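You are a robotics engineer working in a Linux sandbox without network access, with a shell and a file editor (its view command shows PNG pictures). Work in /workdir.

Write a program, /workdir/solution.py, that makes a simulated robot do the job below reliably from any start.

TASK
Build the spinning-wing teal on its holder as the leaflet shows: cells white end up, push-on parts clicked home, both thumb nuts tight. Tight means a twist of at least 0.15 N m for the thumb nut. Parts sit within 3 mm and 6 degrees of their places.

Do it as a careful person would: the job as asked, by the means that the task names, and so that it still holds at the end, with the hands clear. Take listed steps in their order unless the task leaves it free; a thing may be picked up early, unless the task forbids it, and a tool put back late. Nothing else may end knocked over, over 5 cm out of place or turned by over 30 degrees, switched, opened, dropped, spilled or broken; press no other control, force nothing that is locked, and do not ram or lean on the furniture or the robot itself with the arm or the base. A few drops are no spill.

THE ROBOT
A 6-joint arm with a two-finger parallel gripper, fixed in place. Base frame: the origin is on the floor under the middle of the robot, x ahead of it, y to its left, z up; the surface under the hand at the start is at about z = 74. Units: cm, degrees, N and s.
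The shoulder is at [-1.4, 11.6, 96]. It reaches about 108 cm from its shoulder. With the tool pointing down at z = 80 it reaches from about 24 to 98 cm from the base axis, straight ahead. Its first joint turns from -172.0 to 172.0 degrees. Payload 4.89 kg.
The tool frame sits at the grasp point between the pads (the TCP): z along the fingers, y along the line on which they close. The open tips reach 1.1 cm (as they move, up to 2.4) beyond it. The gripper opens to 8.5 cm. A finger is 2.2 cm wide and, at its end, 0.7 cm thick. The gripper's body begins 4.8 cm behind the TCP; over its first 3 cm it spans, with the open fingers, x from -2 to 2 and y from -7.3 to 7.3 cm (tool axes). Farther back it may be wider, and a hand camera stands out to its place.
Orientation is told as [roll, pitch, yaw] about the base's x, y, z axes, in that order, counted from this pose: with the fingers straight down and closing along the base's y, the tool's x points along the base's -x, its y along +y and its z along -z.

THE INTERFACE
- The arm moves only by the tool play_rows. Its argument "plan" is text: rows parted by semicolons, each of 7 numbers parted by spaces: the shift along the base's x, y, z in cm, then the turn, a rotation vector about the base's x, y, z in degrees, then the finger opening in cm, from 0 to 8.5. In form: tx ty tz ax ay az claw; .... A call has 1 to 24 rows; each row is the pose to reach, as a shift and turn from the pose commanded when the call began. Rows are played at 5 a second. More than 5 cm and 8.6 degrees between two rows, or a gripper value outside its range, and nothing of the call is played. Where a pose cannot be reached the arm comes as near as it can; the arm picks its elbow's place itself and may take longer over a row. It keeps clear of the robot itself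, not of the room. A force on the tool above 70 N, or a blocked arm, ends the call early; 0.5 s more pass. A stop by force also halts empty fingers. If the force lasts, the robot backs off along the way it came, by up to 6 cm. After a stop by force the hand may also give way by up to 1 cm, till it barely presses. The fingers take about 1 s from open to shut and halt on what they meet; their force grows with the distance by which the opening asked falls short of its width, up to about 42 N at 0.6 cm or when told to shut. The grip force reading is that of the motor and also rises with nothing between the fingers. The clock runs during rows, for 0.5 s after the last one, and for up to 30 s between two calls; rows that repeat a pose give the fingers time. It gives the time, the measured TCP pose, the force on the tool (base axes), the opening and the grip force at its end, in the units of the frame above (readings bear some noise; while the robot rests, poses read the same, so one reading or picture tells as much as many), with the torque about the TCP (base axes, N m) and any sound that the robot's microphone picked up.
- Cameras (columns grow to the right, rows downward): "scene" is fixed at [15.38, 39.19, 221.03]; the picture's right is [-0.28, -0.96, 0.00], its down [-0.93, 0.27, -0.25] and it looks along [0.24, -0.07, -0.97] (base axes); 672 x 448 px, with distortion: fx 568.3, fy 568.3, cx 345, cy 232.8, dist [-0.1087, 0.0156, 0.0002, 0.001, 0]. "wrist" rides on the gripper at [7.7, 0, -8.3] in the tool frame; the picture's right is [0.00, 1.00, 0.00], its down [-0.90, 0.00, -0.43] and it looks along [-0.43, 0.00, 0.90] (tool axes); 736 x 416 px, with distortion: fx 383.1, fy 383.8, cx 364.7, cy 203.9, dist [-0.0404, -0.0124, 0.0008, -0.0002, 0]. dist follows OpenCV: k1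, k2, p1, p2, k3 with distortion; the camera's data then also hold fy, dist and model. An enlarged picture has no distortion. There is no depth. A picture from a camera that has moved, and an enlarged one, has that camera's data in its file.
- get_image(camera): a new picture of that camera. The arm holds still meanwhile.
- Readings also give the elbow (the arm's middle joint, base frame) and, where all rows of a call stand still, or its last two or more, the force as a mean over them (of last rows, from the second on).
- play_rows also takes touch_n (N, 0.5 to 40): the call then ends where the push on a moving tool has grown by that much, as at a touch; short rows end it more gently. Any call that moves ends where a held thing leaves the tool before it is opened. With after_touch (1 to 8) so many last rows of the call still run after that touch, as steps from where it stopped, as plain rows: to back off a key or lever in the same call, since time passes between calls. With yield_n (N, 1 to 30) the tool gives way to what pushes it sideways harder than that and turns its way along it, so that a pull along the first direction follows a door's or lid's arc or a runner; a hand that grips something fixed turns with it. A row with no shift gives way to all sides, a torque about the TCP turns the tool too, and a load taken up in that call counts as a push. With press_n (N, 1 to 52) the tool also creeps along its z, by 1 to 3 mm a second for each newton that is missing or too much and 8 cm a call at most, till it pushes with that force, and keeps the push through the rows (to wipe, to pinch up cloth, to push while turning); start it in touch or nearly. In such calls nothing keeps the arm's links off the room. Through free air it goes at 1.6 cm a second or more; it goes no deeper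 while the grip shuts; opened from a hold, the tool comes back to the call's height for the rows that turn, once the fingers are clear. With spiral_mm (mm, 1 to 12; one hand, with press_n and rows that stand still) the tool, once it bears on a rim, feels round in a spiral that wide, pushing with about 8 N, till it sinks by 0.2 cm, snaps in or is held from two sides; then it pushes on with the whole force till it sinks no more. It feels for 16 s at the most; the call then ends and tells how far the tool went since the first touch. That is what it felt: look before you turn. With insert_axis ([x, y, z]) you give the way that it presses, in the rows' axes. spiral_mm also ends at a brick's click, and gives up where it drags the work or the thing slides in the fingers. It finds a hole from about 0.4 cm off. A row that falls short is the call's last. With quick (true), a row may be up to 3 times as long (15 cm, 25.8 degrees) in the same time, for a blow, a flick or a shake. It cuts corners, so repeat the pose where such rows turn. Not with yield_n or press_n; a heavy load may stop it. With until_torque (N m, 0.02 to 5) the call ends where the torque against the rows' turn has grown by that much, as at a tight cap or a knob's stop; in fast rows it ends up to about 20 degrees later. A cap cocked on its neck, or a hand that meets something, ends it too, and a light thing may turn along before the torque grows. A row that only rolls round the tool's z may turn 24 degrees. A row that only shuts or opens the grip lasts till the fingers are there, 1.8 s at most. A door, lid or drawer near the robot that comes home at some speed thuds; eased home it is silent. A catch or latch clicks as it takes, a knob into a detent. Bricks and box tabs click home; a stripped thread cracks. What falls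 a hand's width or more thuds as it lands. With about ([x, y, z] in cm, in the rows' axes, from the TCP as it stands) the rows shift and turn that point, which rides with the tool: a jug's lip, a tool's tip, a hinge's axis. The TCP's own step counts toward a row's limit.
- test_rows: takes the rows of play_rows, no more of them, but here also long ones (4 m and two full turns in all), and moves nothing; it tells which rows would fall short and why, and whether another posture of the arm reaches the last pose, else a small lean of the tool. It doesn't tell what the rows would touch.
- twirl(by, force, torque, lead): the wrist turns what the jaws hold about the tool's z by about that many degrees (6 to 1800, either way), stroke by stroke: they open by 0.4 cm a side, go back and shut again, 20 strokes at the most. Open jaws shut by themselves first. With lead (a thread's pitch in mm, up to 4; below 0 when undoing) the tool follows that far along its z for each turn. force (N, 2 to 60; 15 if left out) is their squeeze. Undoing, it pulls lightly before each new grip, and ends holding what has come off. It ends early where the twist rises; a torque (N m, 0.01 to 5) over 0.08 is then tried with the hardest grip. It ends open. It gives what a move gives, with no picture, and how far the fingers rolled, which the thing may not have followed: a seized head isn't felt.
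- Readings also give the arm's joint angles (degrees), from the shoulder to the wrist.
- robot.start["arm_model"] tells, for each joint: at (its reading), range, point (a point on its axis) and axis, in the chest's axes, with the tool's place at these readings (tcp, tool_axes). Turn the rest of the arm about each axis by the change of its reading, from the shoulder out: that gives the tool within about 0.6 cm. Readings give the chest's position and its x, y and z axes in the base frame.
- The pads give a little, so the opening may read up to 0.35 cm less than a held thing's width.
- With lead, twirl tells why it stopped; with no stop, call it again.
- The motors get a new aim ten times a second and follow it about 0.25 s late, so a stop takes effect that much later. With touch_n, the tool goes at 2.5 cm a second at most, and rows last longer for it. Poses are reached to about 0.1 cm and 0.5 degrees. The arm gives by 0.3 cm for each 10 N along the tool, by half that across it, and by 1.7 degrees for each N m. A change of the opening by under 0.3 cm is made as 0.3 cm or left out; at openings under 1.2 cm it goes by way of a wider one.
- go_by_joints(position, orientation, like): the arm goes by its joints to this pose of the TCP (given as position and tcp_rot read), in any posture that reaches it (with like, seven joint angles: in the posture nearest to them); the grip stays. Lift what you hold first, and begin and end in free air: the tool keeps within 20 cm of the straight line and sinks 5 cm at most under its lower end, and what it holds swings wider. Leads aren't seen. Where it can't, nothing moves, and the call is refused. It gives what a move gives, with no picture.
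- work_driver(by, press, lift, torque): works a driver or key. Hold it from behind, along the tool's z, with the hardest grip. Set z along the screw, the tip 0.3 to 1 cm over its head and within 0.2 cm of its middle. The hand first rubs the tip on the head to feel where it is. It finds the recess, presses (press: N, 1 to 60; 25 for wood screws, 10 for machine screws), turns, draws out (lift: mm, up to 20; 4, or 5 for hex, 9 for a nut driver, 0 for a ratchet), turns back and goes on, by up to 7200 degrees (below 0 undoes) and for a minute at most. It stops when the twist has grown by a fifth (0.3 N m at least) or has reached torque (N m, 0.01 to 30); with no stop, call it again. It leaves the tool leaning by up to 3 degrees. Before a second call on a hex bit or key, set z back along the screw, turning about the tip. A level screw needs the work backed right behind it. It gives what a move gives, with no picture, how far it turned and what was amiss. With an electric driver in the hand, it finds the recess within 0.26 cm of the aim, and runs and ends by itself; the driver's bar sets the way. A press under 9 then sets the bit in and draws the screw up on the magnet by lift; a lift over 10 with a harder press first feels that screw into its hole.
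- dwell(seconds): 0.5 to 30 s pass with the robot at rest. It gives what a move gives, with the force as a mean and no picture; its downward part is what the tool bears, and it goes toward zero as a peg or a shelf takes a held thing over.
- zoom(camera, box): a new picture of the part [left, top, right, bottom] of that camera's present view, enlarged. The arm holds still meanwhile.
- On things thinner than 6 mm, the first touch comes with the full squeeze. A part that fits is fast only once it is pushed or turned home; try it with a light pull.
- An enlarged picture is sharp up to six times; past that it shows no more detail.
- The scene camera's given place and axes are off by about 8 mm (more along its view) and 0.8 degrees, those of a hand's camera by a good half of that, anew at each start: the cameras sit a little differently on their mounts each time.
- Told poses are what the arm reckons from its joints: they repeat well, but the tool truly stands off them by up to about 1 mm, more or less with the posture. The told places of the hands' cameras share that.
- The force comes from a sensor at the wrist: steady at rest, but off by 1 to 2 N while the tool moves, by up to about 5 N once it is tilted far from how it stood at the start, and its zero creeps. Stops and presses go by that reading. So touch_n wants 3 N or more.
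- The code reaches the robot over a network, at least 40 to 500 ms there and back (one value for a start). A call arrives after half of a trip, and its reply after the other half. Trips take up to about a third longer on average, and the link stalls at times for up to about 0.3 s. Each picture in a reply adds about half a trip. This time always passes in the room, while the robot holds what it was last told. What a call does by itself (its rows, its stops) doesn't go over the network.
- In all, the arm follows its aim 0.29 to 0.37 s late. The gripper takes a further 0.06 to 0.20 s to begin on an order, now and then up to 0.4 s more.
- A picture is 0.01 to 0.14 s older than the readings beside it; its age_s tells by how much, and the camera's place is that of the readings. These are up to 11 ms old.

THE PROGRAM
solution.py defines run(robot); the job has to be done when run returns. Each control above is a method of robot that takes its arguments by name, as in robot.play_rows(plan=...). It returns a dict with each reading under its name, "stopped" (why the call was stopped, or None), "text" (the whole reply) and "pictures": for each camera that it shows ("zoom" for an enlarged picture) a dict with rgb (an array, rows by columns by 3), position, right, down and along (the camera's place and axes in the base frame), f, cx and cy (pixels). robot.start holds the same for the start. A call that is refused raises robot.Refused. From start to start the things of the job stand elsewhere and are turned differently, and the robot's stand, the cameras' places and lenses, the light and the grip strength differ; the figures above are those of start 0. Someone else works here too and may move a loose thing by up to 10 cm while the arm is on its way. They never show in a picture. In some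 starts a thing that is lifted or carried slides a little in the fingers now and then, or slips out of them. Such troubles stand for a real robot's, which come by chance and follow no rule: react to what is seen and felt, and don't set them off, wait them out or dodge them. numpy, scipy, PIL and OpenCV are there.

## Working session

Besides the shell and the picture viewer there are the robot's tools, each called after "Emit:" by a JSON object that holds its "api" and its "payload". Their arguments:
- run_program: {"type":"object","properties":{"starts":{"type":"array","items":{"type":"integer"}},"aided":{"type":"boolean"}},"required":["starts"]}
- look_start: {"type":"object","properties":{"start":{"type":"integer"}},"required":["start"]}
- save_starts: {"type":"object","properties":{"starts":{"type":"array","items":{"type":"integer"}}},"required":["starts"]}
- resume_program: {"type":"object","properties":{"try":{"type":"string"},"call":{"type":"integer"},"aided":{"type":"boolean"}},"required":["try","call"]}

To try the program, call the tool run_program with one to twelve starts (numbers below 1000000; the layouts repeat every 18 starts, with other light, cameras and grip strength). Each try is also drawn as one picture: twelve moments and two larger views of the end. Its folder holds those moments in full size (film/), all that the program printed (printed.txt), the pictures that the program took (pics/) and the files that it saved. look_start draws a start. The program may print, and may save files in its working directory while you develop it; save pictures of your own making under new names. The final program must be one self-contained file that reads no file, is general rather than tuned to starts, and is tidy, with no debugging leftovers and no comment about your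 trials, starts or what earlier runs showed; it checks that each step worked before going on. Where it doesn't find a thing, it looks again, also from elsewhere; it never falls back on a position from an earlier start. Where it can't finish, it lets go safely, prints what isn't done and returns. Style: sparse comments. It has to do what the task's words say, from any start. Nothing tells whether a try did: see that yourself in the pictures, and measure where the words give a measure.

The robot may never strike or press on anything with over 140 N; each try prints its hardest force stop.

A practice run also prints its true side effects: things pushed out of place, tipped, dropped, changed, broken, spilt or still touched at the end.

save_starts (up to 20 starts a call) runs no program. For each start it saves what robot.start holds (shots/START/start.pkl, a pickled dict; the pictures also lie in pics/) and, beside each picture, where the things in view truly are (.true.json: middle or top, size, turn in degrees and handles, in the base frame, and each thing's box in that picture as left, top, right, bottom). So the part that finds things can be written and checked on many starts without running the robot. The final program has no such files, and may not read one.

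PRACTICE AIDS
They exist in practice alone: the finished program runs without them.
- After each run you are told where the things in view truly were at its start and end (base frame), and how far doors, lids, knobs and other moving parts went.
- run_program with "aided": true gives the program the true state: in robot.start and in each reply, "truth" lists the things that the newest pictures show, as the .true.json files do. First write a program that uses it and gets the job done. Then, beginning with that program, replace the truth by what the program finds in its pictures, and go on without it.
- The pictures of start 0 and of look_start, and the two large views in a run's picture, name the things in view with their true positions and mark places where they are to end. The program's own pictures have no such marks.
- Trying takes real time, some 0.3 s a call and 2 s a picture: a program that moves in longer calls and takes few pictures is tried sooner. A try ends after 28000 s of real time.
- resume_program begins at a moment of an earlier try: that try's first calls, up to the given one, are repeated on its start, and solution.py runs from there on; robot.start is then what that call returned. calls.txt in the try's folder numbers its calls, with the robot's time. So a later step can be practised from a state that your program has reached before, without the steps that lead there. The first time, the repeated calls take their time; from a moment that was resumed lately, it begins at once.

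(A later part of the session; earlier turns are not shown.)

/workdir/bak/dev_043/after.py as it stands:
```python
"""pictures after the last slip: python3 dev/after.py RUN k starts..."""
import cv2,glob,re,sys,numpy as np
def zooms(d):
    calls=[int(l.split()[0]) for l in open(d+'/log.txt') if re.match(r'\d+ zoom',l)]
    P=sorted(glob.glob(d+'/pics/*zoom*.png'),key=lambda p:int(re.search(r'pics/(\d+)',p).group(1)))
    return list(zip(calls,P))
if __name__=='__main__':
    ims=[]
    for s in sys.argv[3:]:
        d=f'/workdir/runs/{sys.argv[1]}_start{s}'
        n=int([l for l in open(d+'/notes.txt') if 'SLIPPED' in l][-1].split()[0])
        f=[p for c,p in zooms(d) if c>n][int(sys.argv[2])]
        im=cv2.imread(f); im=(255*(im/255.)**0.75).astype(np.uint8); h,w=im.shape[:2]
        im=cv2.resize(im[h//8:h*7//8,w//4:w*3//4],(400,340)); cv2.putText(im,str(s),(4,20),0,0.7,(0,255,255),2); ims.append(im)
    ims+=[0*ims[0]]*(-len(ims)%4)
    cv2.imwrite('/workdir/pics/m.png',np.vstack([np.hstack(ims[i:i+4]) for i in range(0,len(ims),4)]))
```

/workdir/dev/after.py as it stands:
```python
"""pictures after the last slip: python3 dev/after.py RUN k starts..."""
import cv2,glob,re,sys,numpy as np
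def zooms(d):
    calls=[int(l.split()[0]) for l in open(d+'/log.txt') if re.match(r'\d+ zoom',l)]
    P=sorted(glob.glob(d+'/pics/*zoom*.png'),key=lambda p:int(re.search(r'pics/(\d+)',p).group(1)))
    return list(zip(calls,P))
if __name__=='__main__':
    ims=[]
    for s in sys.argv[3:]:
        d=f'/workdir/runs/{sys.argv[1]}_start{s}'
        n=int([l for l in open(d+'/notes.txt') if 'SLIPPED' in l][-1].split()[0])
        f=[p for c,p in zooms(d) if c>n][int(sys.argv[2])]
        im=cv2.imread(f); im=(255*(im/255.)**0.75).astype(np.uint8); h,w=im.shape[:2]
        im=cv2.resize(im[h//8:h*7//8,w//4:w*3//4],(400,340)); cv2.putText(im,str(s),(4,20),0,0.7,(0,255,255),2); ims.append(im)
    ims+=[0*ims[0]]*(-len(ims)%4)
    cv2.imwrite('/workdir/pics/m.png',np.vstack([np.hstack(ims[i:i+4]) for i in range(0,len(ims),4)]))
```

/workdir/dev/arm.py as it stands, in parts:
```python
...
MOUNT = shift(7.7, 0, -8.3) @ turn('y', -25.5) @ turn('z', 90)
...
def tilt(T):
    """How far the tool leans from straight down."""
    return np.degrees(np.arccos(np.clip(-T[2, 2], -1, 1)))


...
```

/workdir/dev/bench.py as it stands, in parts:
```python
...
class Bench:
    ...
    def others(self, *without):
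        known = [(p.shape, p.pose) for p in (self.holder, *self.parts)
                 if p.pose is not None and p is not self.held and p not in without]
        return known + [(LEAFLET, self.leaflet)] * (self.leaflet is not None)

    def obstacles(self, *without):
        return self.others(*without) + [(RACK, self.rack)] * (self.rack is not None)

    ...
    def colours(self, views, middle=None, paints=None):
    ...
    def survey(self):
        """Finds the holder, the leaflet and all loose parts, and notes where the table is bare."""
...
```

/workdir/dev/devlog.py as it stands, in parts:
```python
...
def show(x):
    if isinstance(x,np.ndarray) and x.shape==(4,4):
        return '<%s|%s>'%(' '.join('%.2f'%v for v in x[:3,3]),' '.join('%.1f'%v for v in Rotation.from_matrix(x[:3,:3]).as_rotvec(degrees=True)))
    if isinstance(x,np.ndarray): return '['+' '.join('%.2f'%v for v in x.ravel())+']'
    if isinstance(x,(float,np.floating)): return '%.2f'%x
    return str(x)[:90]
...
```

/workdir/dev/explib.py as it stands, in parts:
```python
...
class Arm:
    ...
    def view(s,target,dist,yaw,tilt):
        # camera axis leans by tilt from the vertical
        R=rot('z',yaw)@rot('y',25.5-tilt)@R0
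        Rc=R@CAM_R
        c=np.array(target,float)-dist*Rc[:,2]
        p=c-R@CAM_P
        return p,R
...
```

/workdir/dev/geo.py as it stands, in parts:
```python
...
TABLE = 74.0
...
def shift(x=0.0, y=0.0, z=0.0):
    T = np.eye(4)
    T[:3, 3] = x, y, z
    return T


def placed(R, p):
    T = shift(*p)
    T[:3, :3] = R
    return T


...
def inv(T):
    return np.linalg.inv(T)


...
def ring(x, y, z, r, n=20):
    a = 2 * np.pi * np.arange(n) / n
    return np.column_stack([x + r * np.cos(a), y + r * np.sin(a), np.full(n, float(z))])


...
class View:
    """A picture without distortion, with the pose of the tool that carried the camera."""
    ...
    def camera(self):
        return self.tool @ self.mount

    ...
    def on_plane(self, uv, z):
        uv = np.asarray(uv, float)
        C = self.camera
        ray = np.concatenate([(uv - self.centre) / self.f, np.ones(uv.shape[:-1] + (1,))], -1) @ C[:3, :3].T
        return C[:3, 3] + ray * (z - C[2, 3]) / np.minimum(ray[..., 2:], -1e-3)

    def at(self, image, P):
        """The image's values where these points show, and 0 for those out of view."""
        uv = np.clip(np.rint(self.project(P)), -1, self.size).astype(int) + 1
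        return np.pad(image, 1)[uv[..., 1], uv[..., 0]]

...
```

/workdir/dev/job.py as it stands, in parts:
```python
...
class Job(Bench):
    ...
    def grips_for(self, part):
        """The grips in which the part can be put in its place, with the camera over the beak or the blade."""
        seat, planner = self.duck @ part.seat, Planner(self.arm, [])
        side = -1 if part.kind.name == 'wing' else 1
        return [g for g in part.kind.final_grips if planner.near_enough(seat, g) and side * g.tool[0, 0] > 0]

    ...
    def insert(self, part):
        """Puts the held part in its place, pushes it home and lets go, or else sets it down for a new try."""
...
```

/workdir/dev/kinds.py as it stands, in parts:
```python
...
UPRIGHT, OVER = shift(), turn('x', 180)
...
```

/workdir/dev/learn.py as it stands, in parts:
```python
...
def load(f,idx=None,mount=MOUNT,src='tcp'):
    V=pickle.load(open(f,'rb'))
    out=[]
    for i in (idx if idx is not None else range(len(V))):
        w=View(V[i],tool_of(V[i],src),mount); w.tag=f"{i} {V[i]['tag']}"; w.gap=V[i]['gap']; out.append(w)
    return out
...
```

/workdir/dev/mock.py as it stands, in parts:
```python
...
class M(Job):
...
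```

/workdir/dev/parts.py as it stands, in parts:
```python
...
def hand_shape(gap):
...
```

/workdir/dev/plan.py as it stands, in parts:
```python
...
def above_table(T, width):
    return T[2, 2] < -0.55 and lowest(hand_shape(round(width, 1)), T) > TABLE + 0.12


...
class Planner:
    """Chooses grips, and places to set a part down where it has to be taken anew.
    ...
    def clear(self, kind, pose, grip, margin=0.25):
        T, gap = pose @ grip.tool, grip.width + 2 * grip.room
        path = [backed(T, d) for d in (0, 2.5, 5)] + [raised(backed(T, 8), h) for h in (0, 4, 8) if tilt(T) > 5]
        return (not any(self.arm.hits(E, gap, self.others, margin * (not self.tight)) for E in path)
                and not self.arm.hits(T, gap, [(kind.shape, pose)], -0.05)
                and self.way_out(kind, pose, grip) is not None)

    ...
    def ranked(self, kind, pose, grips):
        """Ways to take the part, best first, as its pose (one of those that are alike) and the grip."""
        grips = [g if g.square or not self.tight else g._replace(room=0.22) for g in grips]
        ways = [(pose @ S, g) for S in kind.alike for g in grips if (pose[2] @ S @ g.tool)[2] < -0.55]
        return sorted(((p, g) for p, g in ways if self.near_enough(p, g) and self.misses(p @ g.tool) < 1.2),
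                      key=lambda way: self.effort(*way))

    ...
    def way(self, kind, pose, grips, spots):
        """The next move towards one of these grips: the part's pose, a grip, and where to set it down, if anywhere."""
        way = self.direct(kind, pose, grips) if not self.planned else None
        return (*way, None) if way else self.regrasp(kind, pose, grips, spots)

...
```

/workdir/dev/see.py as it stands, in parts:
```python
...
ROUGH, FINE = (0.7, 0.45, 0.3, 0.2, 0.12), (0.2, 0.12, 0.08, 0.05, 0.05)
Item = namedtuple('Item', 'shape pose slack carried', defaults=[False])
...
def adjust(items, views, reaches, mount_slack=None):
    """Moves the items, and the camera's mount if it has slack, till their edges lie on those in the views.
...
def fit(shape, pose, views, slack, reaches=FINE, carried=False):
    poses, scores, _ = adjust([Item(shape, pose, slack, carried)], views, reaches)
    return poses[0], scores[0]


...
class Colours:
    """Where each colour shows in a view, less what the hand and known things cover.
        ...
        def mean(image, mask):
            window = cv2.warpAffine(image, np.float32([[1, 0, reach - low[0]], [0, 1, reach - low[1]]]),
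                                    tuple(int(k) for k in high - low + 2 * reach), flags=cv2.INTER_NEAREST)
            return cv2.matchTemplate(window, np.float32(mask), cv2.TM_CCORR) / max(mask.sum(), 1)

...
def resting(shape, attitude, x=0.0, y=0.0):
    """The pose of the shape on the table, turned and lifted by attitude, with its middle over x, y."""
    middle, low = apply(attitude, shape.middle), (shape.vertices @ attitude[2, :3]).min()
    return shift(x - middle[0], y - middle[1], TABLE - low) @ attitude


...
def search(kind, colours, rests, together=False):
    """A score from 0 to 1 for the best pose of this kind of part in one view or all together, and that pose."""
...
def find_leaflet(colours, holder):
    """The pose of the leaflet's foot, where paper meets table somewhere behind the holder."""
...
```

View /workdir/pics/m.png

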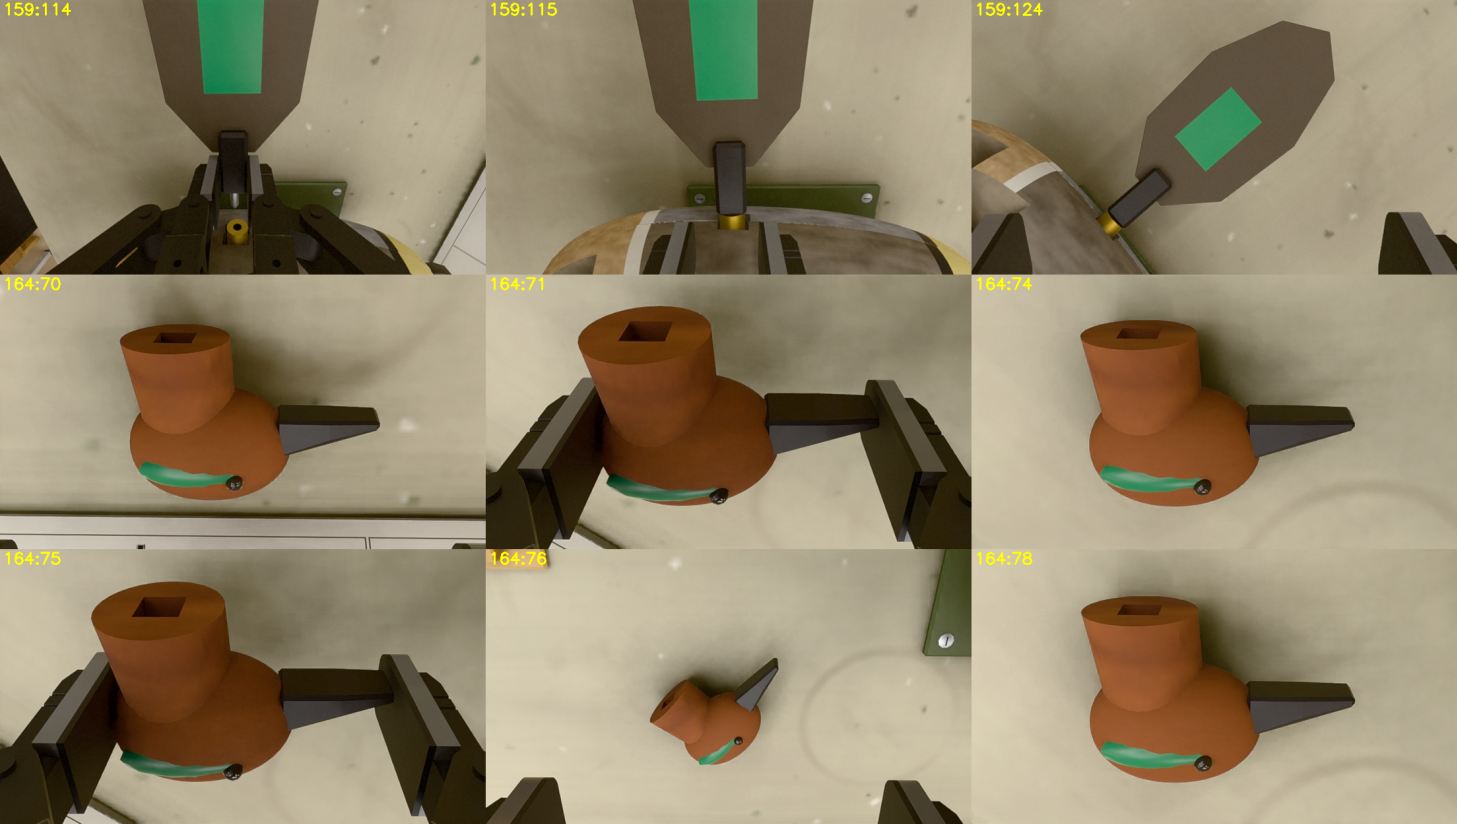

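```bash
cd /workdir && cat > dev/rebuilt.py <<'E'
"""offline state from a built run's pictures"""
import sys; sys.path.insert(0,'/workdir/dev')
from load import *
def rebuilt(run,s,built):
    j=M(s%18); j.survey(); j.duck=j.holder.pose@shift(2.2,0,4); V=[]
    for f in sorted(glob.glob(f'/workdir/runs/{run}_start{s}/pics/*zoom*.png'),key=lambda p:int(re.search(r'pics/(\d+)',p).group(1))):
        pic=json.load(open(f[:-3]+'json')); pic['rgb']=cv2.imread(f)[:,:,::-1].copy()
        told=placed(Rotation.from_matrix(np.column_stack([pic['right'],pic['down'],pic['along']])).as_matrix(),pic['position'])
        tool=told@inv(MOUNT); tool[:3,3]-=(0.1,0.1,0.04); V.append(View(pic,tool,MOUNT,[(hand_shape(8.5),tool)]))
    items=[Item(j.holder.shape,j.holder.pose,(2,2,0.1,0.15,0.15,5)),Item(hand_shape(8.5),shift(),[0.005]*6,True)]
    poses,sc,mount=adjust(items,V[6:10],(1.2,1.0,0.8)+ROUGH+FINE,(0.6,0.6,0.8,0.7,0.7,0.7)); print('calib',np.round(sc,2),devlog.show(poses[0]))
    for v in V: v.mount=mount
    j.holder.pose=poses[0]; j.duck=poses[0]@shift(2.2,0,4); j.leaflet=None; j.leaflet=find_leaflet(j.colours(V[:6]),j.holder.pose)[1]
    grid=np.stack(np.meshgrid(np.arange(30,76,2.0),np.arange(-20,62,2.0),TABLE),-1).reshape(-1,3)
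    P=grid[:,None]+np.vstack([ring(0,0,0,r,12) for r in (0.5,3,5.5)]); C=[Colours(v,j.holder.pose[:2,3]) for v in V[:6]]
    j.tint=np.median([c.tint for c in C],axis=0); j.bare=grid[(np.max([c.view.at(c['table'],P) for c in C],axis=0)>0.4).mean(1)>0.93,:2]
    for p in j.parts: p.grips=j.grips_for(p)
    for p in j.parts[:built]: p.pose,p.built=j.duck@p.seat,True
    return j,V
E
cat > /tmp/e.py <<'E'
import sys; sys.path.insert(0,'/workdir/dev')
from rebuilt import *
for s,ks in ((164,(72,76,80)),(159,(59,63,67))):
    j,V=rebuilt('043',s,10); h=j.parts[10]; print('leaf',devlog.show(j.leaflet))
    for k in ks:
        h.pose=None; sc,pose=search(h.kind,j.colours(V[k:k+2],V[k].on_plane(V[k].centre,75)[:2]),h.kind.looks,True); h.pose=pose
        P=Planner(j.arm,j.obstacles(h)); w=j.way(P,h); T=w[0]@w[1].tool
        print(k,'%.2f'%sc,devlog.show(pose),'up in part',pose[2,:3].round(2),'| grip',w[1].width,'tilt %.0f'%tilt(T),'new',devlog.show(w[2]),w[2][2,:3].round(2))
    pickle.dump((pose,),open(f'/tmp/head{s}.pkl','wb'))
    ways=P.ranked(h.kind,pose,h.kind.grips)
    for nm,ps in (('seen',pose),('planned',w[2])):
        ways=P.ranked(h.kind,ps,h.kind.grips); U=resting(h.shape,UPRIGHT)
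        ok=[(p,g) for p,g in ways if above_table(U@g.tool,g.width)]
        print(nm,len(ways),len(ok),[(round(tilt(p@g.tool)),int(P.clear(h.kind,p,g))) for p,g in ok])
E
python3 /tmp/e.py
```

```text
calib [0.86 0.92] <61.68 28.92 74.00|0.1 0.1 180.0>
leaf <84.18 29.92 74.00|0.0 0.0 0.0>
72 0.89 <71.62 10.46 75.61|45.1 100.8 103.5> up in part [0.06 1.   0.  ] | grip 7.75 tilt 4 new <68.55 14.18 75.71|84.9 35.2 35.2> [0. 1. 0.]
76 0.89 <71.58 10.44 75.58|45.3 100.6 103.2> up in part [ 0.06  1.   -0.  ] | grip 7.75 tilt 4 new <71.58 10.44 75.71|41.8 100.8 100.8> [0. 1. 0.]
80 0.89 <71.63 10.52 75.62|45.3 100.7 103.5> up in part [0.06 1.   0.  ] | grip 7.75 tilt 4 new <68.56 14.24 75.71|84.9 35.2 35.2> [-0.  1.  0.]
seen 252 18 [(36, 0), (36, 0), (36, 0), (36, 0), (36, 0), (36, 0), (45, 0), (36, 0), (36, 0), (45, 0), (45, 0), (36, 0), (36, 0), (45, 0), (45, 0), (45, 0), (45, 0), (45, 0)]
planned 288 30 [(36, 0), (36, 0), (36, 1), (36, 0), (36, 1), (36, 0), (45, 0), (36, 1), (36, 0), (45, 0), (45, 0), (36, 1), (36, 0), (45, 0), (45, 0), (45, 0), (54, 0), (45, 0), (45, 0), (54, 0), (54, 0), (45, 0), (45, 0), (54, 0), (54, 0), (54, 0), (54, 0), (54, 0), (54, 0), (54, 0)]
calib [0.47 0.9 ] <51.83 13.97 73.93|-0.0 -0.1 180.0>
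leaf <71.83 13.97 73.93|0.0 0.0 0.0>
59 0.68 <54.84 24.79 75.37|54.9 89.7 92.8> up in part [0.05 1.   0.01] | grip 7.75 tilt 3 new <59.44 27.63 75.71|41.8 -100.8 -100.8> [0. 1. 0.]
63 0.68 <54.85 24.81 75.39|54.8 89.7 92.8> up in part [0.05 1.   0.01] | grip 7.75 tilt 36 new <54.19 29.07 74.00|0.0 0.0 -30.0> [0. 0. 1.]
67 0.69 <54.86 24.81 75.48|54.5 89.8 93.1> up in part [0.05 1.   0.01] | grip 7.75 tilt 36 new <54.53 26.47 74.00|0.0 0.0 45.0> [0. 0. 1.]
seen 231 15 [(36, 0), (36, 1), (36, 1), (45, 0), (45, 0), (36, 1), (36, 0), (45, 0), (36, 1), (45, 0), (45, 0), (54, 0), (54, 0), (45, 0), (54, 0)]
planned 228 228 [(0, 1), (9, 1), (9, 0), (0, 1), (0, 1), (9, 1), (9, 1), (18, 1), (9, 0), (9, 0), (0, 1), (9, 1), (18, 0), (18, 1), (18, 1), (9, 1), (0, 1), (0, 1), (9, 1), (9, 1), (18, 0), (18, 0), (27, 1), (18, 0), (9, 1), (9, 1), (18, 1), (27, 1), (27, 1), (18, 0), (18, 1), (27, 0), (18, 1), (18, 1), (0, 1), (27, 0), (27, 0), (27, 0), (9, 1), (36, 1), (9, 1), (0, 1), (0, 1), (0, 1), (0, 1), (27, 0), (27, 0), (9, 1), (9, 1), (9, 1), (9, 1), (27, 1), (18, 0), (36, 1), (36, 1), (9, 1), (9, 1), (9, 1), (9, 1), (0, 1), (0, 1), (0, 1), (0, 1), (0, 1), (9, 1), (9, 1), (9, 1), (9, 1), (9, 1), (27, 1), (27, 1), (18, 0), (18, 0), (18, 1), (36, 0), (18, 1), (18, 1), (9, 1), (9, 1), (9, 1), (9, 1), (9, 1), (0, 1), (36, 0), (0, 1), (9, 1), (9, 1), (18, 0), (36, 0), (18, 1), (18, 1), (36, 0), (18, 1), (18, 1), (27, 0), (18, 1), (18, 1), (18, 1), (18, 0), (9, 1), (9, 1), (36, 0), (36, 0), (18, 1), (45, 1), (27, 0), (27, 0), (18, 1), (18, 1), (27, 0), (18, 0), (18, 1), (18, 0), (18, 0), (27, 1), (36, 1), (27, 1), (45, 1), (27, 0), (45, 1), (27, 0), (18, 0), (18, 0), (27, 1), (27, 1), (27, 1), (36, 1), (36, 1), (27, 1), (27, 1), (27, 1), (27, 0), (36, 0), (45, 0), (27, 1), (27, 1), (45, 0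), (27, 1), (27, 1), (27, 0), (27, 0), (27, 0), (36, 0), (36, 0), (36, 0), (36, 1), (45, 0), (45, 0), (45, 0), (45, 0), (27, 0), (27, 0), (36, 1), (36, 0), (36, 0), (36, 1), (36, 1), (36, 1), (45, 1), (54, 0), (36, 1), (36, 1), (36, 1), (36, 0), (36, 1), (36, 1), (45, 1), (45, 1), (45, 0), (54, 0), (54, 0), (36, 1), (36, 1), (36, 0), (36, 0), (36, 0), (45, 0), (45, 0), (45, 0), (45, 1), (36, 0), (36, 0), (45, 0), (45, 0), (45, 1), (45, 1), (45, 1), (45, 1), (45, 1), (45, 1), (45, 1), (45, 1), (45, 1), (45, 0), (54, 0), (45, 1), (45, 1), (54, 0), (45, 0), (45, 0), (45, 0), (54, 0), (54, 0), (54, 0), (54, 0), (54, 0), (45, 0), (45, 0), (54, 1), (54, 0), (54, 0), (54, 1), (54, 1), (54, 1), (54, 1), (54, 1), (54, 1), (54, 1), (54, 1), (54, 0), (54, 0), (54, 1), (54, 1), (54, 0), (54, 0), (54, 0), (54, 0), (54, 0)]
```

```bash
cd /workdir && cat > /tmp/f.py <<'E'
import sys; sys.path.insert(0,'/workdir/dev')
from rebuilt import *
U=[]
for f in glob.glob('/workdir/runs/034_*/notes.txt')+glob.glob('/workdir/runs/04[12]_*/notes.txt'):
    for l in open(f,errors='ignore'):
        m=re.search(r' inspect head (0\.[789]\d) <(.*?)\|(.*?)>',l)
        if m:
            T=P4(list(map(float,m.group(2).split())),list(map(float,m.group(3).split())))
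            if abs(T[2,1])>0.9: U.append([T[2,0],T[2,2],T[2,3]-74])
U=np.array(U); print(len(U),np.percentile(U,[10,50,90],axis=0).round(3))
j,V=rebuilt('043',159,11)
for k in range(10,50):
    v=V[k]; c=v.on_plane(v.centre,81)[:2]
    if np.linalg.norm(c-j.duck[:2,3])<6 and v.camera[2,3]>100:
        b,sb=fit(j.parts[0].shape,j.duck,[v],(0.2,0.2,0.05,0.15,0.15,2),(0.3,)+FINE); m,sm=fit(j.parts[1].shape,b@j.parts[1].seat,[v],(0.2,0.2,0.05,0.5,0.5,3),(0.3,)+FINE)
        print(k,'belly %.2f'%sb,devlog.show(b),'motor %.2f'%sm,devlog.show(inv(b@j.parts[1].seat)@m))
w=j.parts[11]; seat=j.duck@w.seat
for k in (115,124):
    v=V[k]; v.blockers=[(hand_shape(2.6),v.tool)]+j.others(w)
    for sl,re_ in (((0.1,0.1,0.2,1,1,1),(0.3,)+FINE),((0.15,0.15,0.2,2,2,2),(0.45,0.3)+FINE)):
        p,s=fit(w.shape,seat,[v],sl,re_); print(k,'%.2f'%s,devlog.show(inv(seat)@p))
E
python3 /tmp/f.py; grep -h "placed .* wing\|placed wing" runs/034_*/notes.txt runs/04[12]_*/notes.txt | sed 's/.*placed //' | awk '{print $1,$2,$3}' | sort -k3 | head -5; grep -h " placed " runs/034_*/notes.txt runs/04[12]_*/notes.txt | sed 's/.*placed //; s/ <.*//' | awk '{s=$NF; $NF=""; if(!($0 in m)||s<m[$0])m[$0]=s} END{for(k in m)print k,m[k]}'
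```

```text
117 [[-0.134 -0.065  1.55 ]
 [-0.086  0.027  1.62 ]
 [ 0.061  0.074  1.85 ]]
calib [0.47 0.9 ] <51.83 13.97 73.93|-0.0 -0.1 180.0>
13 belly 0.36 <49.58 13.87 77.92|0.0 0.1 -179.9> motor 0.32 <0.01 -0.03 -0.00|0.0 -0.0 0.1>
14 belly 0.45 <49.58 13.97 77.92|-0.0 -0.1 179.3> motor 0.26 <0.14 0.01 -0.00|-0.0 -0.0 1.7>
44 belly 0.29 <49.63 13.87 77.92|0.0 0.1 -179.8> motor 0.45 <0.12 0.00 -0.00|0.0 0.0 -0.3>
45 belly 0.39 <49.62 13.98 77.92|-0.0 -0.1 179.4> motor 0.57 <0.13 0.02 -0.00|-0.0 -0.1 0.6>
47 belly 0.10 <49.68 13.97 77.93|-0.0 -0.1 179.9> motor 0.05 <0.03 -0.03 -0.00|0.0 0.0 0.3>
48 belly 0.24 <49.78 13.88 77.93|0.0 0.1 -179.7> motor 0.14 <-0.16 0.03 0.00|0.0 0.0 0.4>
115 0.13 <-0.04 -0.26 0.02|0.1 -0.2 -1.1>
115 0.31 <-0.05 -0.44 -0.03|-0.3 0.4 -0.7>
124 0.10 <-0.03 0.02 0.04|-0.0 0.3 0.6>
124 0.32 <0.11 -0.19 -0.10|-0.1 0.7 1.5>
wing motor 0.75
wing motor 0.75
wing motor 0.78
wing motor 0.78
wing motor 0.78
left wing  0.92
receiver  0.86
head  0.67
wing motor  0.75
belly shell  0.76
rear thumb nut  0.88
tail  0.73
battery bridge  0.90
rear cell  0.80
back shell  0.71
right wing  0.90
front thumb nut  0.92
front cell  0.85
```

```bash
cd /workdir && ls dev && wc -l dev/{geo,parts,see,kinds,arm,plan,bench,job}.py && cat dev/plan.py dev/bench.py
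```

```text
__pycache__
after.py
arm.py
ba.py
back.pkl
belly.pkl
bench.py
bridge.pkl
build.py
cell.pkl
colours.py
common0.py
data.py
devlog.py
devsol.py
e1.py
e2.py
e3.py
e4.py
ed.py
explib.py
explib2.py
geo.py
head.pkl
holder.pkl
job.py
kinds.py
l.sh
l_belly.py
l_fing.py
l_holder.py
l_joint.py
l_small.py
l_small2.py
leaf.txt
learn.py
load.py
m.sh
mock.py
mont.py
motor.pkl
n.sh
nut.pkl
om.py
oms.py
parts.py
plan.py
rebuilt.py
recv.pkl
resume.txt
see.py
sum.py
sv.py
t1.py
t2.py
t3.py
t5.py
t6.py
tail.pkl
wing.pkl
zm.py
   310 dev/geo.py
   169 dev/parts.py
   321 dev/see.py
   103 dev/kinds.py
   204 dev/arm.py
   101 dev/plan.py
   361 dev/bench.py
   403 dev/job.py
  1972 total
from arm import *
from kinds import *


def in_the_open(shape, pose, others, margin):
    return not any(collides(shape, raised(pose, h), others, margin) for h in (0, 2, 4, 6, 8))


def above_table(T, width):
    return T[2, 2] < -0.55 and lowest(hand_shape(round(width, 1)), T) > TABLE + 0.12


def backed(T, distance):
    return T @ shift(0, 0, -distance)


class Planner:
    """Chooses grips, and places to set a part down where it has to be taken anew.

    others are the things in the way now, and planned are those that will be when the part is taken again.
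    A tight planner leaves hardly any room round the fingers, and knows more grips."""

    def __init__(self, arm, others, planned=(), tight=False):
        self.arm, self.others, self.planned, self.tight = arm, others, planned, tight
        self.later = Planner(arm, [*others, *planned]) if planned or tight else self

    def near_enough(self, pose, grip):
        T = pose @ grip.tool
        return above_table(T, grip.width) and all(self.arm.reaches(E) for E in (T, raised(T, 2), backed(T, 5)))

    def way_out(self, kind, pose, grip):
        """The shift along the table that the held part needs before it can be lifted, or None if there is none."""
        def free(move, margin):
            return not (any(collides(kind.shape, move @ pose, [o], min(margin, m)) for o, m in zip(self.others, gaps))
                        or self.arm.hits(move @ pose @ grip.tool, grip.width, self.others, margin * (not self.tight)))

        gaps = [next((m for m in (0.3, 0.1, -0.1, -0.4, -0.8) if not collides(kind.shape, pose, [o], m + 0.03)), -1.4)
                for o in self.others]
        for out in np.vstack([np.zeros(3)] + [ring(0, 0, 0, d, 8) for d in (1.5, 3, 5, 8)]):
            slide = np.linspace(0, out + 0.4 * UP, int(2.5 * np.linalg.norm(out)) + 1)[1:]
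            if (all(free(shift(*out + h * UP), 0.3) for h in (1, 2, 4, 6.5, 9))
                    and all(free(shift(*p), 0.1) for p in slide) and self.arm.reaches(shift(*out) @ pose @ grip.tool)):
                return shift(*out)
        return None

    def clear(self, kind, pose, grip, margin=0.25):
        T, gap = pose @ grip.tool, grip.width + 2 * grip.room
        path = [backed(T, d) for d in (0, 2.5, 5)] + [raised(backed(T, 8), h) for h in (0, 4, 8) if tilt(T) > 5]
        return (not any(self.arm.hits(E, gap, self.others, margin * (not self.tight)) for E in path)
                and not self.arm.hits(T, gap, [(kind.shape, pose)], -0.05)
                and self.way_out(kind, pose, grip) is not None)

    def misses(self, T):
        """How often a grip at about this pose has failed."""
        return sum(np.exp(-np.linalg.norm((T - M)[:3] * [2, 2, 2, 0.3])) for M in self.arm.missed)

    def effort(self, pose, grip):
        T = pose @ grip.tool
        strain = tilt(T) ** 2 / 40 + abs(self.arm.posture(T)[1]) / 12 + 12 * max(0.0, -T[2, 0])
        return grip.cost + strain + 150 * self.misses(T)

    def ranked(self, kind, pose, grips):
        """Ways to take the part, best first, as its pose (one of those that are alike) and the grip."""
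        grips = [g if g.square or not self.tight else g._replace(room=0.22) for g in grips]
        ways = [(pose @ S, g) for S in kind.alike for g in grips if (pose[2] @ S @ g.tool)[2] < -0.55]
        return sorted(((p, g) for p, g in ways if self.near_enough(p, g) and self.misses(p @ g.tool) < 1.2),
                      key=lambda way: self.effort(*way))

    def direct(self, kind, pose, grips):
        """A way to take the part with one of these grips, or None."""
        ways = self.ranked(kind, pose, grips)
        return next((w for margin in (0.7, 0.2) for w in ways if self.clear(kind, *w, margin)), None)

    def regrasp(self, kind, pose, grips, spots, detour=True):
        """A way to take the part and a pose to leave it in that is nearer to allowing one of these grips, or None."""
        now, level = max((pose @ S)[2, 2] for S in kind.alike), kind.settled(pose) @ inv(pose)
        ways = self.ranked(kind, pose, kind.grips + kind.spare_grips if self.tight else kind.grips)
        clear = lru_cache(None)(lambda i: self.clear(kind, *ways[i]))
        better = [r for r in kind.rests if not r[2, 3] and r[2, 2] > min(now + 0.3, 0.9)]
        for rest in sorted(better, key=lambda r: -r[2, 2]) + [None] * detour:
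            laid = [level @ p if rest is None else resting(kind.shape, rest) for p, _ in ways]
            costs = [(self.effort(p, g) + tilt(L @ g.tool) ** 2 / 40, i)
                     for i, ((p, g), L) in enumerate(zip(ways, laid)) if above_table(L @ g.tool, g.width)]
            for i in islice((i for _, i in sorted(costs) if clear(i)), 6):
                for new in islice(self.later.places(kind, laid[i], ways[i][1].square or ways[i][1], spots), 40):
                    if (self.later.regrasp(kind, new, grips, spots, False) if rest is None
                            else rest[2, 2] < 0.9 or self.later.direct(kind, new, grips)):
                        return *ways[i], new
        return None

    def way(self, kind, pose, grips, spots):
        """The next move towards one of these grips: the part's pose, a grip, and where to set it down, if anywhere."""
        way = self.direct(kind, pose, grips) if not self.planned else None
        return (*way, None) if way else self.regrasp(kind, pose, grips, spots)

    def places(self, kind, rest, grip, spots):
        for x, y in spots:
            poses = [shift(x, y) @ turn('z', yaw) @ rest for yaw in range(0, 360, 15)]
            for pose in sorted((p for p in poses if self.near_enough(p, grip)), key=lambda p: self.effort(p, grip)):
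                if in_the_open(kind.shape, pose, self.others, 1.5) and self.clear(kind, pose, grip, 0.7):
                    yield pose
from plan import *
from devlog import note  # dev

LEAFLET, RACK, ELBOW_ROOM = leaflet_shape(), rack_shape(), Shape().solid(lathe(0, 0, (0, 8), (6, 8)))
SURVEY = [(48, -14), (70, -12), (68, 20), (46, 20), (46, 58), (66, 56)]
WIDER = [(36, -24), (60, -34), (82, 2), (78, 38), (58, 72), (36, 70), (34, 38), (34, 4)]


def around(shape, pose, margin):
    P = apply(pose, shape.vertices)
    return np.vstack([P + margin * d for d in np.vstack([np.eye(3), -np.eye(3)])])


class Part:
    def __init__(self, name, kind, seat):
        self.name, self.kind, self.shape, self.seat = name, KINDS[kind], KINDS[kind].shape, seat
        self.pose, self.last, self.grips, self.tries = None, None, [], 0
        self.inspected = self.sorted = self.built = False


class Bench:
    """Knows where things lie, and finds, takes and sets down parts."""

    def __init__(self, arm, parts):
        self.arm, self.parts, self.holder = arm, parts, Part('holder', 'holder', None)
        self.leaflet = self.rack = self.duck = self.tint = self.held = self.grasp = self.grip = None
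        self.bare, self.shunned = [], []

    def others(self, *without):
        known = [(p.shape, p.pose) for p in (self.holder, *self.parts)
                 if p.pose is not None and p is not self.held and p not in without]
        return known + [(LEAFLET, self.leaflet)] * (self.leaflet is not None)

    def obstacles(self, *without):
        return self.others(*without) + [(RACK, self.rack)] * (self.rack is not None)

    def look(self, points=None, *without):
        view = self.arm.look(points)
        view.blockers += self.others(*without)
        if self.held:
            view.blockers.append((self.held.shape, view.tool @ self.grasp))
        return view

    def blocked(self, path, gap, margin):
        others = self.obstacles()
        return any(self.arm.hits(T, gap, others, margin)
                   or self.held and collides(self.held.shape, T @ self.grasp, others, margin) for T in path)

    def travel(self, T, claw=None):
        """Goes to T: straight if that is near and free, else over the top of everything on the way."""
        arm = self.arm
        gap = arm.gap if claw is None else claw
        distance, angle = apart(arm.aim, T)
        if distance < 9 and angle < 20 and not self.blocked(arm.steps(arm.aim, T, 1.0), max(gap, arm.gap), 0.3):
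            return arm.follow([arm.aim, T], claw, 2.0)
        hanging = [lowest(hand_shape(0.0), E) - E[2, 3] for E in (arm.aim, T)]
        hanging += [lowest(self.held.shape, E @ self.grasp) - E[2, 3] for E in (arm.aim, T) if self.held]
        loose = [np.ptp(p.shape.vertices[:, 2]) for p in self.parts if not p.built and p is not self.held]
        height = TABLE + max([3.0] + loose) + 1.5 - min(hanging) if self.leaflet is not None else 106.0
        while height < 114 and self.blocked(arm.route(T, height)[1:-1], gap, 1.2):
            height += 2
        arm.follow(arm.route(T, height), claw)

    def overlook(self, target, distance, lean, yaw=0):
        T = self.arm.in_reach(self.arm.facing(target, distance, yaw, lean))
        while self.blocked([T], 8.5, 2.0):
            T = self.arm.in_reach(raised(T, 2))
        self.travel(T, 8.5)

    def wide_view(self, x, y, distance=46):
        self.overlook((x, y, TABLE), distance, 8 if x < 50 else 20)
        return self.arm.look()

    def sides(self, part, middle, distance, radius, angles):
        """Views of what lies within radius of middle, from these yaws and leans."""
        views = []
        for yaw, lean in angles:
            self.overlook(middle, distance, lean, yaw)
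            views.append(self.look(ring(*middle, radius), part))
        return views

    def colours(self, views, middle=None, paints=None):
        if middle is None:
            middle = (62, 20) if self.holder.pose is None else self.holder.pose[:2, 3] - (3, 0)
        out = [Colours(v, middle, self.tint if paints else None) for v in views]
        for c in out:
            for shape, pose in self.others():
                c.cover(shape, pose, 1, paints if shape.radius > 5 or lowest(shape, pose) > TABLE + 1 else None)
        return out

    def spot(self, parts, views, passes=(True, False)):
        """Looks for these parts in the views, first as they usually lie, then in any way; True if all were found."""
        colours = self.colours(views)
        for usual in passes:
            for part in sorted((p for p in parts if p.pose is None), key=lambda p: list(KINDS).index(p.kind.name)):
                score, pose = search(part.kind, colours, part.kind.usual if usual else part.kind.looks)
                note('spot', part.name, score, pose)  # dev
                if score > (0.62 if usual else 0.52):
                    part.pose, part.inspected, part.sorted = pose, False, False
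                    for c in colours:
                        c.cover(part.shape, pose)
        return all(p.pose is not None for p in parts)

    def survey(self):
        """Finds the holder, the leaflet and all loose parts, and notes where the table is bare."""
        loose = [p for p in self.parts if not p.built and p is not self.held]
        views = [self.wide_view(*at) for at in SURVEY[::1 if self.arm.pose[1, 3] < 20 else -1]]
        spare = iter(WIDER)

        def find(parts):
            while not self.spot(parts, views):
                more = [self.wide_view(*at) for at in islice(spare, 4)]
                if not more:
                    return False
                views.extend(more)
            return True

        for part in loose:
            part.pose = None
        if self.holder.pose is None:
            if not find([self.holder]):
                raise Trouble('the holder was not found')
            self.leaflet = find_leaflet(self.colours(views), self.holder.pose)[1]
            self.calibrate()
            for view in views:
                view.mount = self.arm.mount
            self.leaflet = None
            self.leaflet = find_leaflet(self.colours(views), self.holder.pose)[1]
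        find(loose)
        racked = [p.pose for p in loose if p.kind.name == 'wing' and p.pose is not None and p.pose[2, 3] > TABLE + 1.5]
        if self.rack is None and len(racked) == 2:
            self.rack = between(*racked, 0.5)
        grid = np.stack(np.meshgrid(np.arange(30, 76, 2.0), np.arange(-20, 62, 2.0), TABLE), -1).reshape(-1, 3)
        P = grid[:, None] + np.vstack([ring(0, 0, 0, r, 12) for r in (0.5, 3, 5.5)])
        colours = [Colours(v, self.holder.pose[:2, 3]) for v in views]
        self.tint = np.median([c.tint for c in colours], axis=0)
        self.bare = grid[(np.max([c.view.at(c['table'], P) for c in colours], axis=0) > 0.4).mean(1) > 0.93, :2]

    def calibrate(self):
        """Finds how the camera sits on the hand, from the finger pads and the holder seen from four sides."""
        arm, holder, views = self.arm, self.holder, []
        for yaw, lean in ((0, 2), (-75, 25), (85, 25), (0, 28)):
            self.overlook(apply(holder.pose, (0, 0, 2)), 26, lean, yaw)
            views.append(arm.look())
        pads = Item(views[0].blockers[0][0], shift(), [0.005] * 6, True)
        items = [Item(holder.shape, holder.pose, (2, 2, 0.1, 0.15, 0.15, 5)), pads]
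        poses, _, arm.mount = adjust(items, views, (1.2, 1.0, 0.8) + ROUGH + FINE, (0.6, 0.6, 0.8, 0.7, 0.7, 0.7))
        note('calib', np.array(_), inv(MOUNT) @ arm.mount, poses[0])  # dev
        holder.pose = poses[0]

    def locate(self, part):
        """Measures where a loose part lies from where the hand is now; False if it is not there."""
        shape, pose = part.shape, part.pose
        view = self.look(around(shape, pose, 1.0), part)
        turns = not (part.kind.round and abs(pose[2, 2]) > 0.9)
        pose = scan(shape, pose, view, (0.9, 0.9, 0, 0, 0, 8 * turns))
        slack = FLAT if part.inspected and pose[2, 2] > 0.95 else part.kind.slack
        pose, score = fit(shape, pose, [view], (*slack[:5], 10 if turns else 0.1))
        note('locate', part.name, score, inv(part.pose) @ pose, view=view, items=[(shape, pose)])  # dev
        part.pose = pose if score > 0.45 else None
        return part.pose is not None

    def spot_anyhow(self, part, views, near, reach):
        guesses = [pose for pose in (part.pose, self.duck @ part.seat) if pose is not None]
        part.pose = None
        colours = self.colours(views, None, part.shape.paints)
        return search_anyhow(part.kind, colours, near, reach, guesses, self.others())

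    def inspect(self, part):
        """Tells from close by and from two or three sides how a part lies; False if it is not there."""
        middle, radius, expected = apply(part.pose, part.shape.middle), part.shape.radius, part.pose
        side = 80 * np.copysign(1, middle[1] - self.holder.pose[1, 3])
        views = self.sides(part, middle, 18 + 1.5 * radius, radius + 3, ((0, 28), (side, 28)))
        part.pose = None
        score, pose = search(part.kind, self.colours(views, middle[:2]), part.kind.looks, True)
        if score < 0.75:
            note('flat', part.name, score, pose)  # dev
            part.pose = expected
            views += self.sides(part, middle, 18 + 1.5 * radius, radius + 3, [(-side / 2, 0)])
            other_score, other = self.spot_anyhow(part, views, middle, radius + 2)
            if other_score > score + 0.05:
                score, pose = other_score, other
        for view in views:  # dev
            note('inspect', part.name, score, pose, view=view, items=[(part.shape, pose)] * (pose is not None))  # dev
        if score > 0.5:
            part.pose, part.inspected = pose, True
        return part.pose is not None

    def tell_ends(self, part):
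        """Looks straight down on a lying part to tell its tapered foot from its top."""
        shape, twin = part.shape, part.kind.twin
        self.overlook(apply(part.pose, shape.middle), 18, 0)
        if self.locate(part):
            view = self.arm.look(around(shape, part.pose, 0.3), 6.0)
            pose = fit(shape, part.pose, [view], FLAT)[0]
            note('ends', likelier(shape, pose, pose @ twin, view), pose, view=view, items=[])  # dev
            part.pose, part.sorted = pose if likelier(shape, pose, pose @ twin, view) > 0 else pose @ twin, True

    def trace(self, part, x, y):
        """Looks round this place for a part that may have fallen on other things; False if it is not there."""
        near = np.array([x, y, TABLE + 5])
        views = self.sides(part, near, 40, 18, ((0, 12), (80, 20), (-80, 20)))
        score, pose = self.spot_anyhow(part, views, near, 18)
        for view in views:  # dev
            note('trace', part.name, score, pose, view=view, items=[(part.shape, pose)] * (pose is not None))  # dev
        part.pose = pose if score > 0.35 else None
        return part.pose is not None and self.inspect(part)

    def refind(self, part):
        """Looks for the part where it was last seen, all over the table, and on the teal."""
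        part.sorted = False
        if part.last is not None:
            for distance in (34, 46):
                if self.spot([part], [self.wide_view(*part.last[:2], distance)], [False]) and self.inspect(part):
                    return
            if self.trace(part, *part.last[:2]):
                return
        self.survey()
        if part.pose is not None and self.inspect(part):
            return
        if not any(self.trace(part, *at) for at in [self.duck[:2, 3], *SURVEY]):
            raise Trouble(f'the {part.name} was not found')

    def way(self, planner, part):
        return planner.way(part.kind, part.pose, part.grips, self.spots(part, planner.later.others))

    def move(self, part, planned=(), make_room=True):
        """Tries the next move towards one of the part's last grips; True if it ends with the part held so."""
        if part.pose is None:
            self.refind(part)
        part.last = apply(part.pose, part.shape.middle)
        if part.kind.name == 'receiver' and not part.sorted and abs(part.pose[2, 2]) < 0.5:
            self.tell_ends(part)
            return False
        way = self.way(Planner(self.arm, self.obstacles(part), planned), part)
        if way is None and make_room and self.make_room(part, planned):
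            return False
        way = way or self.way(Planner(self.arm, self.obstacles(part), planned, tight=True), part)
        if way is None and not part.inspected:
            part.pose = None
            return False
        if way is None:
            raise Trouble(f'there is no way to take the {part.name}')
        part.pose, grip, new = way
        if self.pick(part, grip) and new is not None:
            self.put_down(new)
        return self.held is part

    def make_room(self, part, planned):
        """Moves away a loose part that is in the way of taking this one; False if there is none."""
        near = sorted((p for p in self.parts if p.pose is not None and not p.built and p is not part),
                      key=lambda p: np.linalg.norm(apply(p.pose, p.shape.skin) - part.last, axis=1).min())
        for without in [[p] for p in near[:3]] + [near[:2], near[:3]]:
            if self.way(Planner(self.arm, self.obstacles(part, *without), planned), part):
                note('room for', part.name, without[0].name)  # dev
                self.move(without[0], [*planned, (ELBOW_ROOM, shift(*part.last[:2], TABLE))], False)
                return True
        return False

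    def take(self, part):
        """Ends with the part in one of its last grips, setting it down and taking it anew where that is needed."""
        if not any(self.move(part) for _ in range(14)):
            raise Trouble(f'the {part.name} could not be taken')

    def spots(self, part, others):
        """Places on the bare table to set the part down, the handiest first."""
        near = apply(self.arm.pose @ self.grasp if part is self.held else part.pose, part.shape.middle)[:2]
        spots = np.vstack([near, self.bare])
        out = np.linalg.norm(spots - self.arm.base[:2], axis=1)
        room = cKDTree(np.vstack([apply(pose, shape.skin)[:, :2] for shape, pose in others])).query(spots)[0]
        cost = np.linalg.norm(spots - near, axis=1) + 3 * np.maximum(0, abs(out - 52) - 10)
        cost += sum(100 * (np.linalg.norm(spots - p, axis=1) < 15) for p in self.shunned)
        return spots[np.argsort(cost + 5 * np.maximum(0, 4 + part.shape.radius - room))][:60]

    def pick(self, part, grip):
        arm, opening, expected = self.arm, min(8.5, grip.width + 2 * grip.room), part.pose
        T = part.pose @ grip.tool
        self.travel(next(E for E in (backed(T, d) for d in (8, 6.5, 5)) if arm.reaches(E)), opening)
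        if not self.locate(part):
            return False
        distance, angle = apart(expected @ grip.tool, part.pose @ grip.tool)
        if distance > 0.8 or angle > 8:
            return False
        T = part.pose @ grip.tool
        low = raised(T, max(0.0, TABLE + 0.18 - lowest(hand_shape(round(grip.width, 1)), T)))
        arm.line(backed(low, 4), 1.5, rest=0)
        if not arm.line(low, 0.5, touch_n=6):
            return self.miss(part, T)
        arm.jaws(0)
        note('pick', part.name, arm.gap - grip.width, inv(T) @ arm.pose, arm.force)  # dev
        if not -0.45 < arm.gap - grip.width < 0.25:
            arm.jaws(opening)
            return self.miss(part, T)
        self.held, self.grip, arm.holding, part.inspected = part, grip.square or grip, grip.width, False
        self.grasp = shift(*(inv(arm.pose) @ T)[:3, 3] * [1, 0, 1]) @ inv(self.grip.tool)
        out = Planner(arm, self.obstacles(), tight=self.grip.room < 0.25).way_out(part.kind, part.pose, grip)
        if out is not None and out[:3, 3].any():
            arm.line(raised(out @ arm.aim, 0.4), 0.5, rest=0)
        arm.line(raised(arm.aim, 2), 0.7, rest=0)
        return True

    def miss(self, part, T):
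        """Backs away from a grip that has failed, so as to look anew and try another."""
        note('MISS', part.name, inv(T) @ self.arm.pose, self.arm.force, self.arm.torque)  # dev
        self.arm.missed.append(T)
        self.arm.line(backed(self.arm.pose, 5), 1.0)
        part.pose = None
        return False

    def let_go(self, away=5.0):
        part, arm = self.held, self.arm
        part.pose, self.held, arm.holding = arm.pose @ self.grasp, None, 0.0
        arm.jaws(self.grip.width + 2 * self.grip.room)
        arm.line(backed(arm.aim, away), 1.0)
        arm.sync()

    def lose(self):
        """Notes that the held part has slipped out, and backs away from it."""
        part, arm = self.held, self.arm
        part.last = apply(arm.pose @ self.grasp, part.shape.middle)
        part.pose, self.held, arm.holding = None, None, 0.0
        arm.line(raised(arm.aim, 5), 1.0)

    def see_held(self, view):
        """Measures how the held part sits in the fingers; False if it has slid far or does not look right."""
        shape, play, middle = self.held.shape, self.held.kind.play, shift(*self.held.shape.middle)
        grasp, score = fit(shape, self.grasp, [view], play, (0.3,) + FINE, True)
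        starts = self.grasp, scan(shape, self.grasp, view, (0.9, 0, 0.9, 0, 20, 0), True)
        free = np.maximum(play, (0.5, 0, 0.5, 2, 6, 2))
        slid, better = max((fit(shape, s, [view], free, (0.3,) + FINE, True) for s in starts), key=lambda f: f[1])
        c = shift(*apply(self.grasp, shape.middle))  # dev
        note('held', self.held.name, score, inv(c) @ grasp @ inv(self.grasp) @ c, 'free', better, inv(c) @ slid @ inv(self.grasp) @ c, view=view, items=[(shape, view.tool @ (slid if better > score + 0.06 else grasp))])  # dev
        if better > score + (-0.02 if apart(self.grasp @ middle, grasp @ middle)[0] > 0.12 else 0.06):
            grasp, score = slid, better
        if score > 0.5:
            self.grasp = grasp
            view.blockers[-1] = (shape, view.tool @ grasp)
        distance, angle = apart(self.grasp @ middle, inv(self.grip.tool) @ middle)
        return score > 0.5 and distance < 0.6 and angle < 10

    def set_aside(self):
        """Sets the held part down on the bare table, the way up that it is."""
        kind, grip = self.held.kind, self.grip._replace(tool=inv(self.grasp))
        rest, spots = kind.settled(self.arm.pose @ self.grasp), self.spots(self.held, self.others())
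        new = next(Planner(self.arm, self.obstacles()).places(kind, rest, grip, spots), None)
        if new is None:
            raise Trouble(f'there is no room to set the {self.held.name} down')
        self.grip = grip
        self.put_down(new)

    def put_down(self, pose):
        arm, part = self.arm, self.held
        self.travel(raised(pose, 2.0) @ inv(self.grasp))
        self.see_held(self.look(around(part.shape, arm.pose @ self.grasp, 0.7)))
        arm.line(raised(pose, 0.6) @ inv(self.grasp), 0.7)
        arm.line(raised(arm.aim, -1.4), 0.12, touch_n=4)
        note('down', part.name, inv(pose) @ arm.pose @ self.grasp, arm.force)  # dev
        self.let_go()
        part.last = apply(part.pose, part.shape.middle)
        if self.inspect(part) and part.kind.twin is not None and part.pose[:3, 2] @ pose[:3, 2] < -0.7:
            part.pose = part.pose @ part.kind.twin
```

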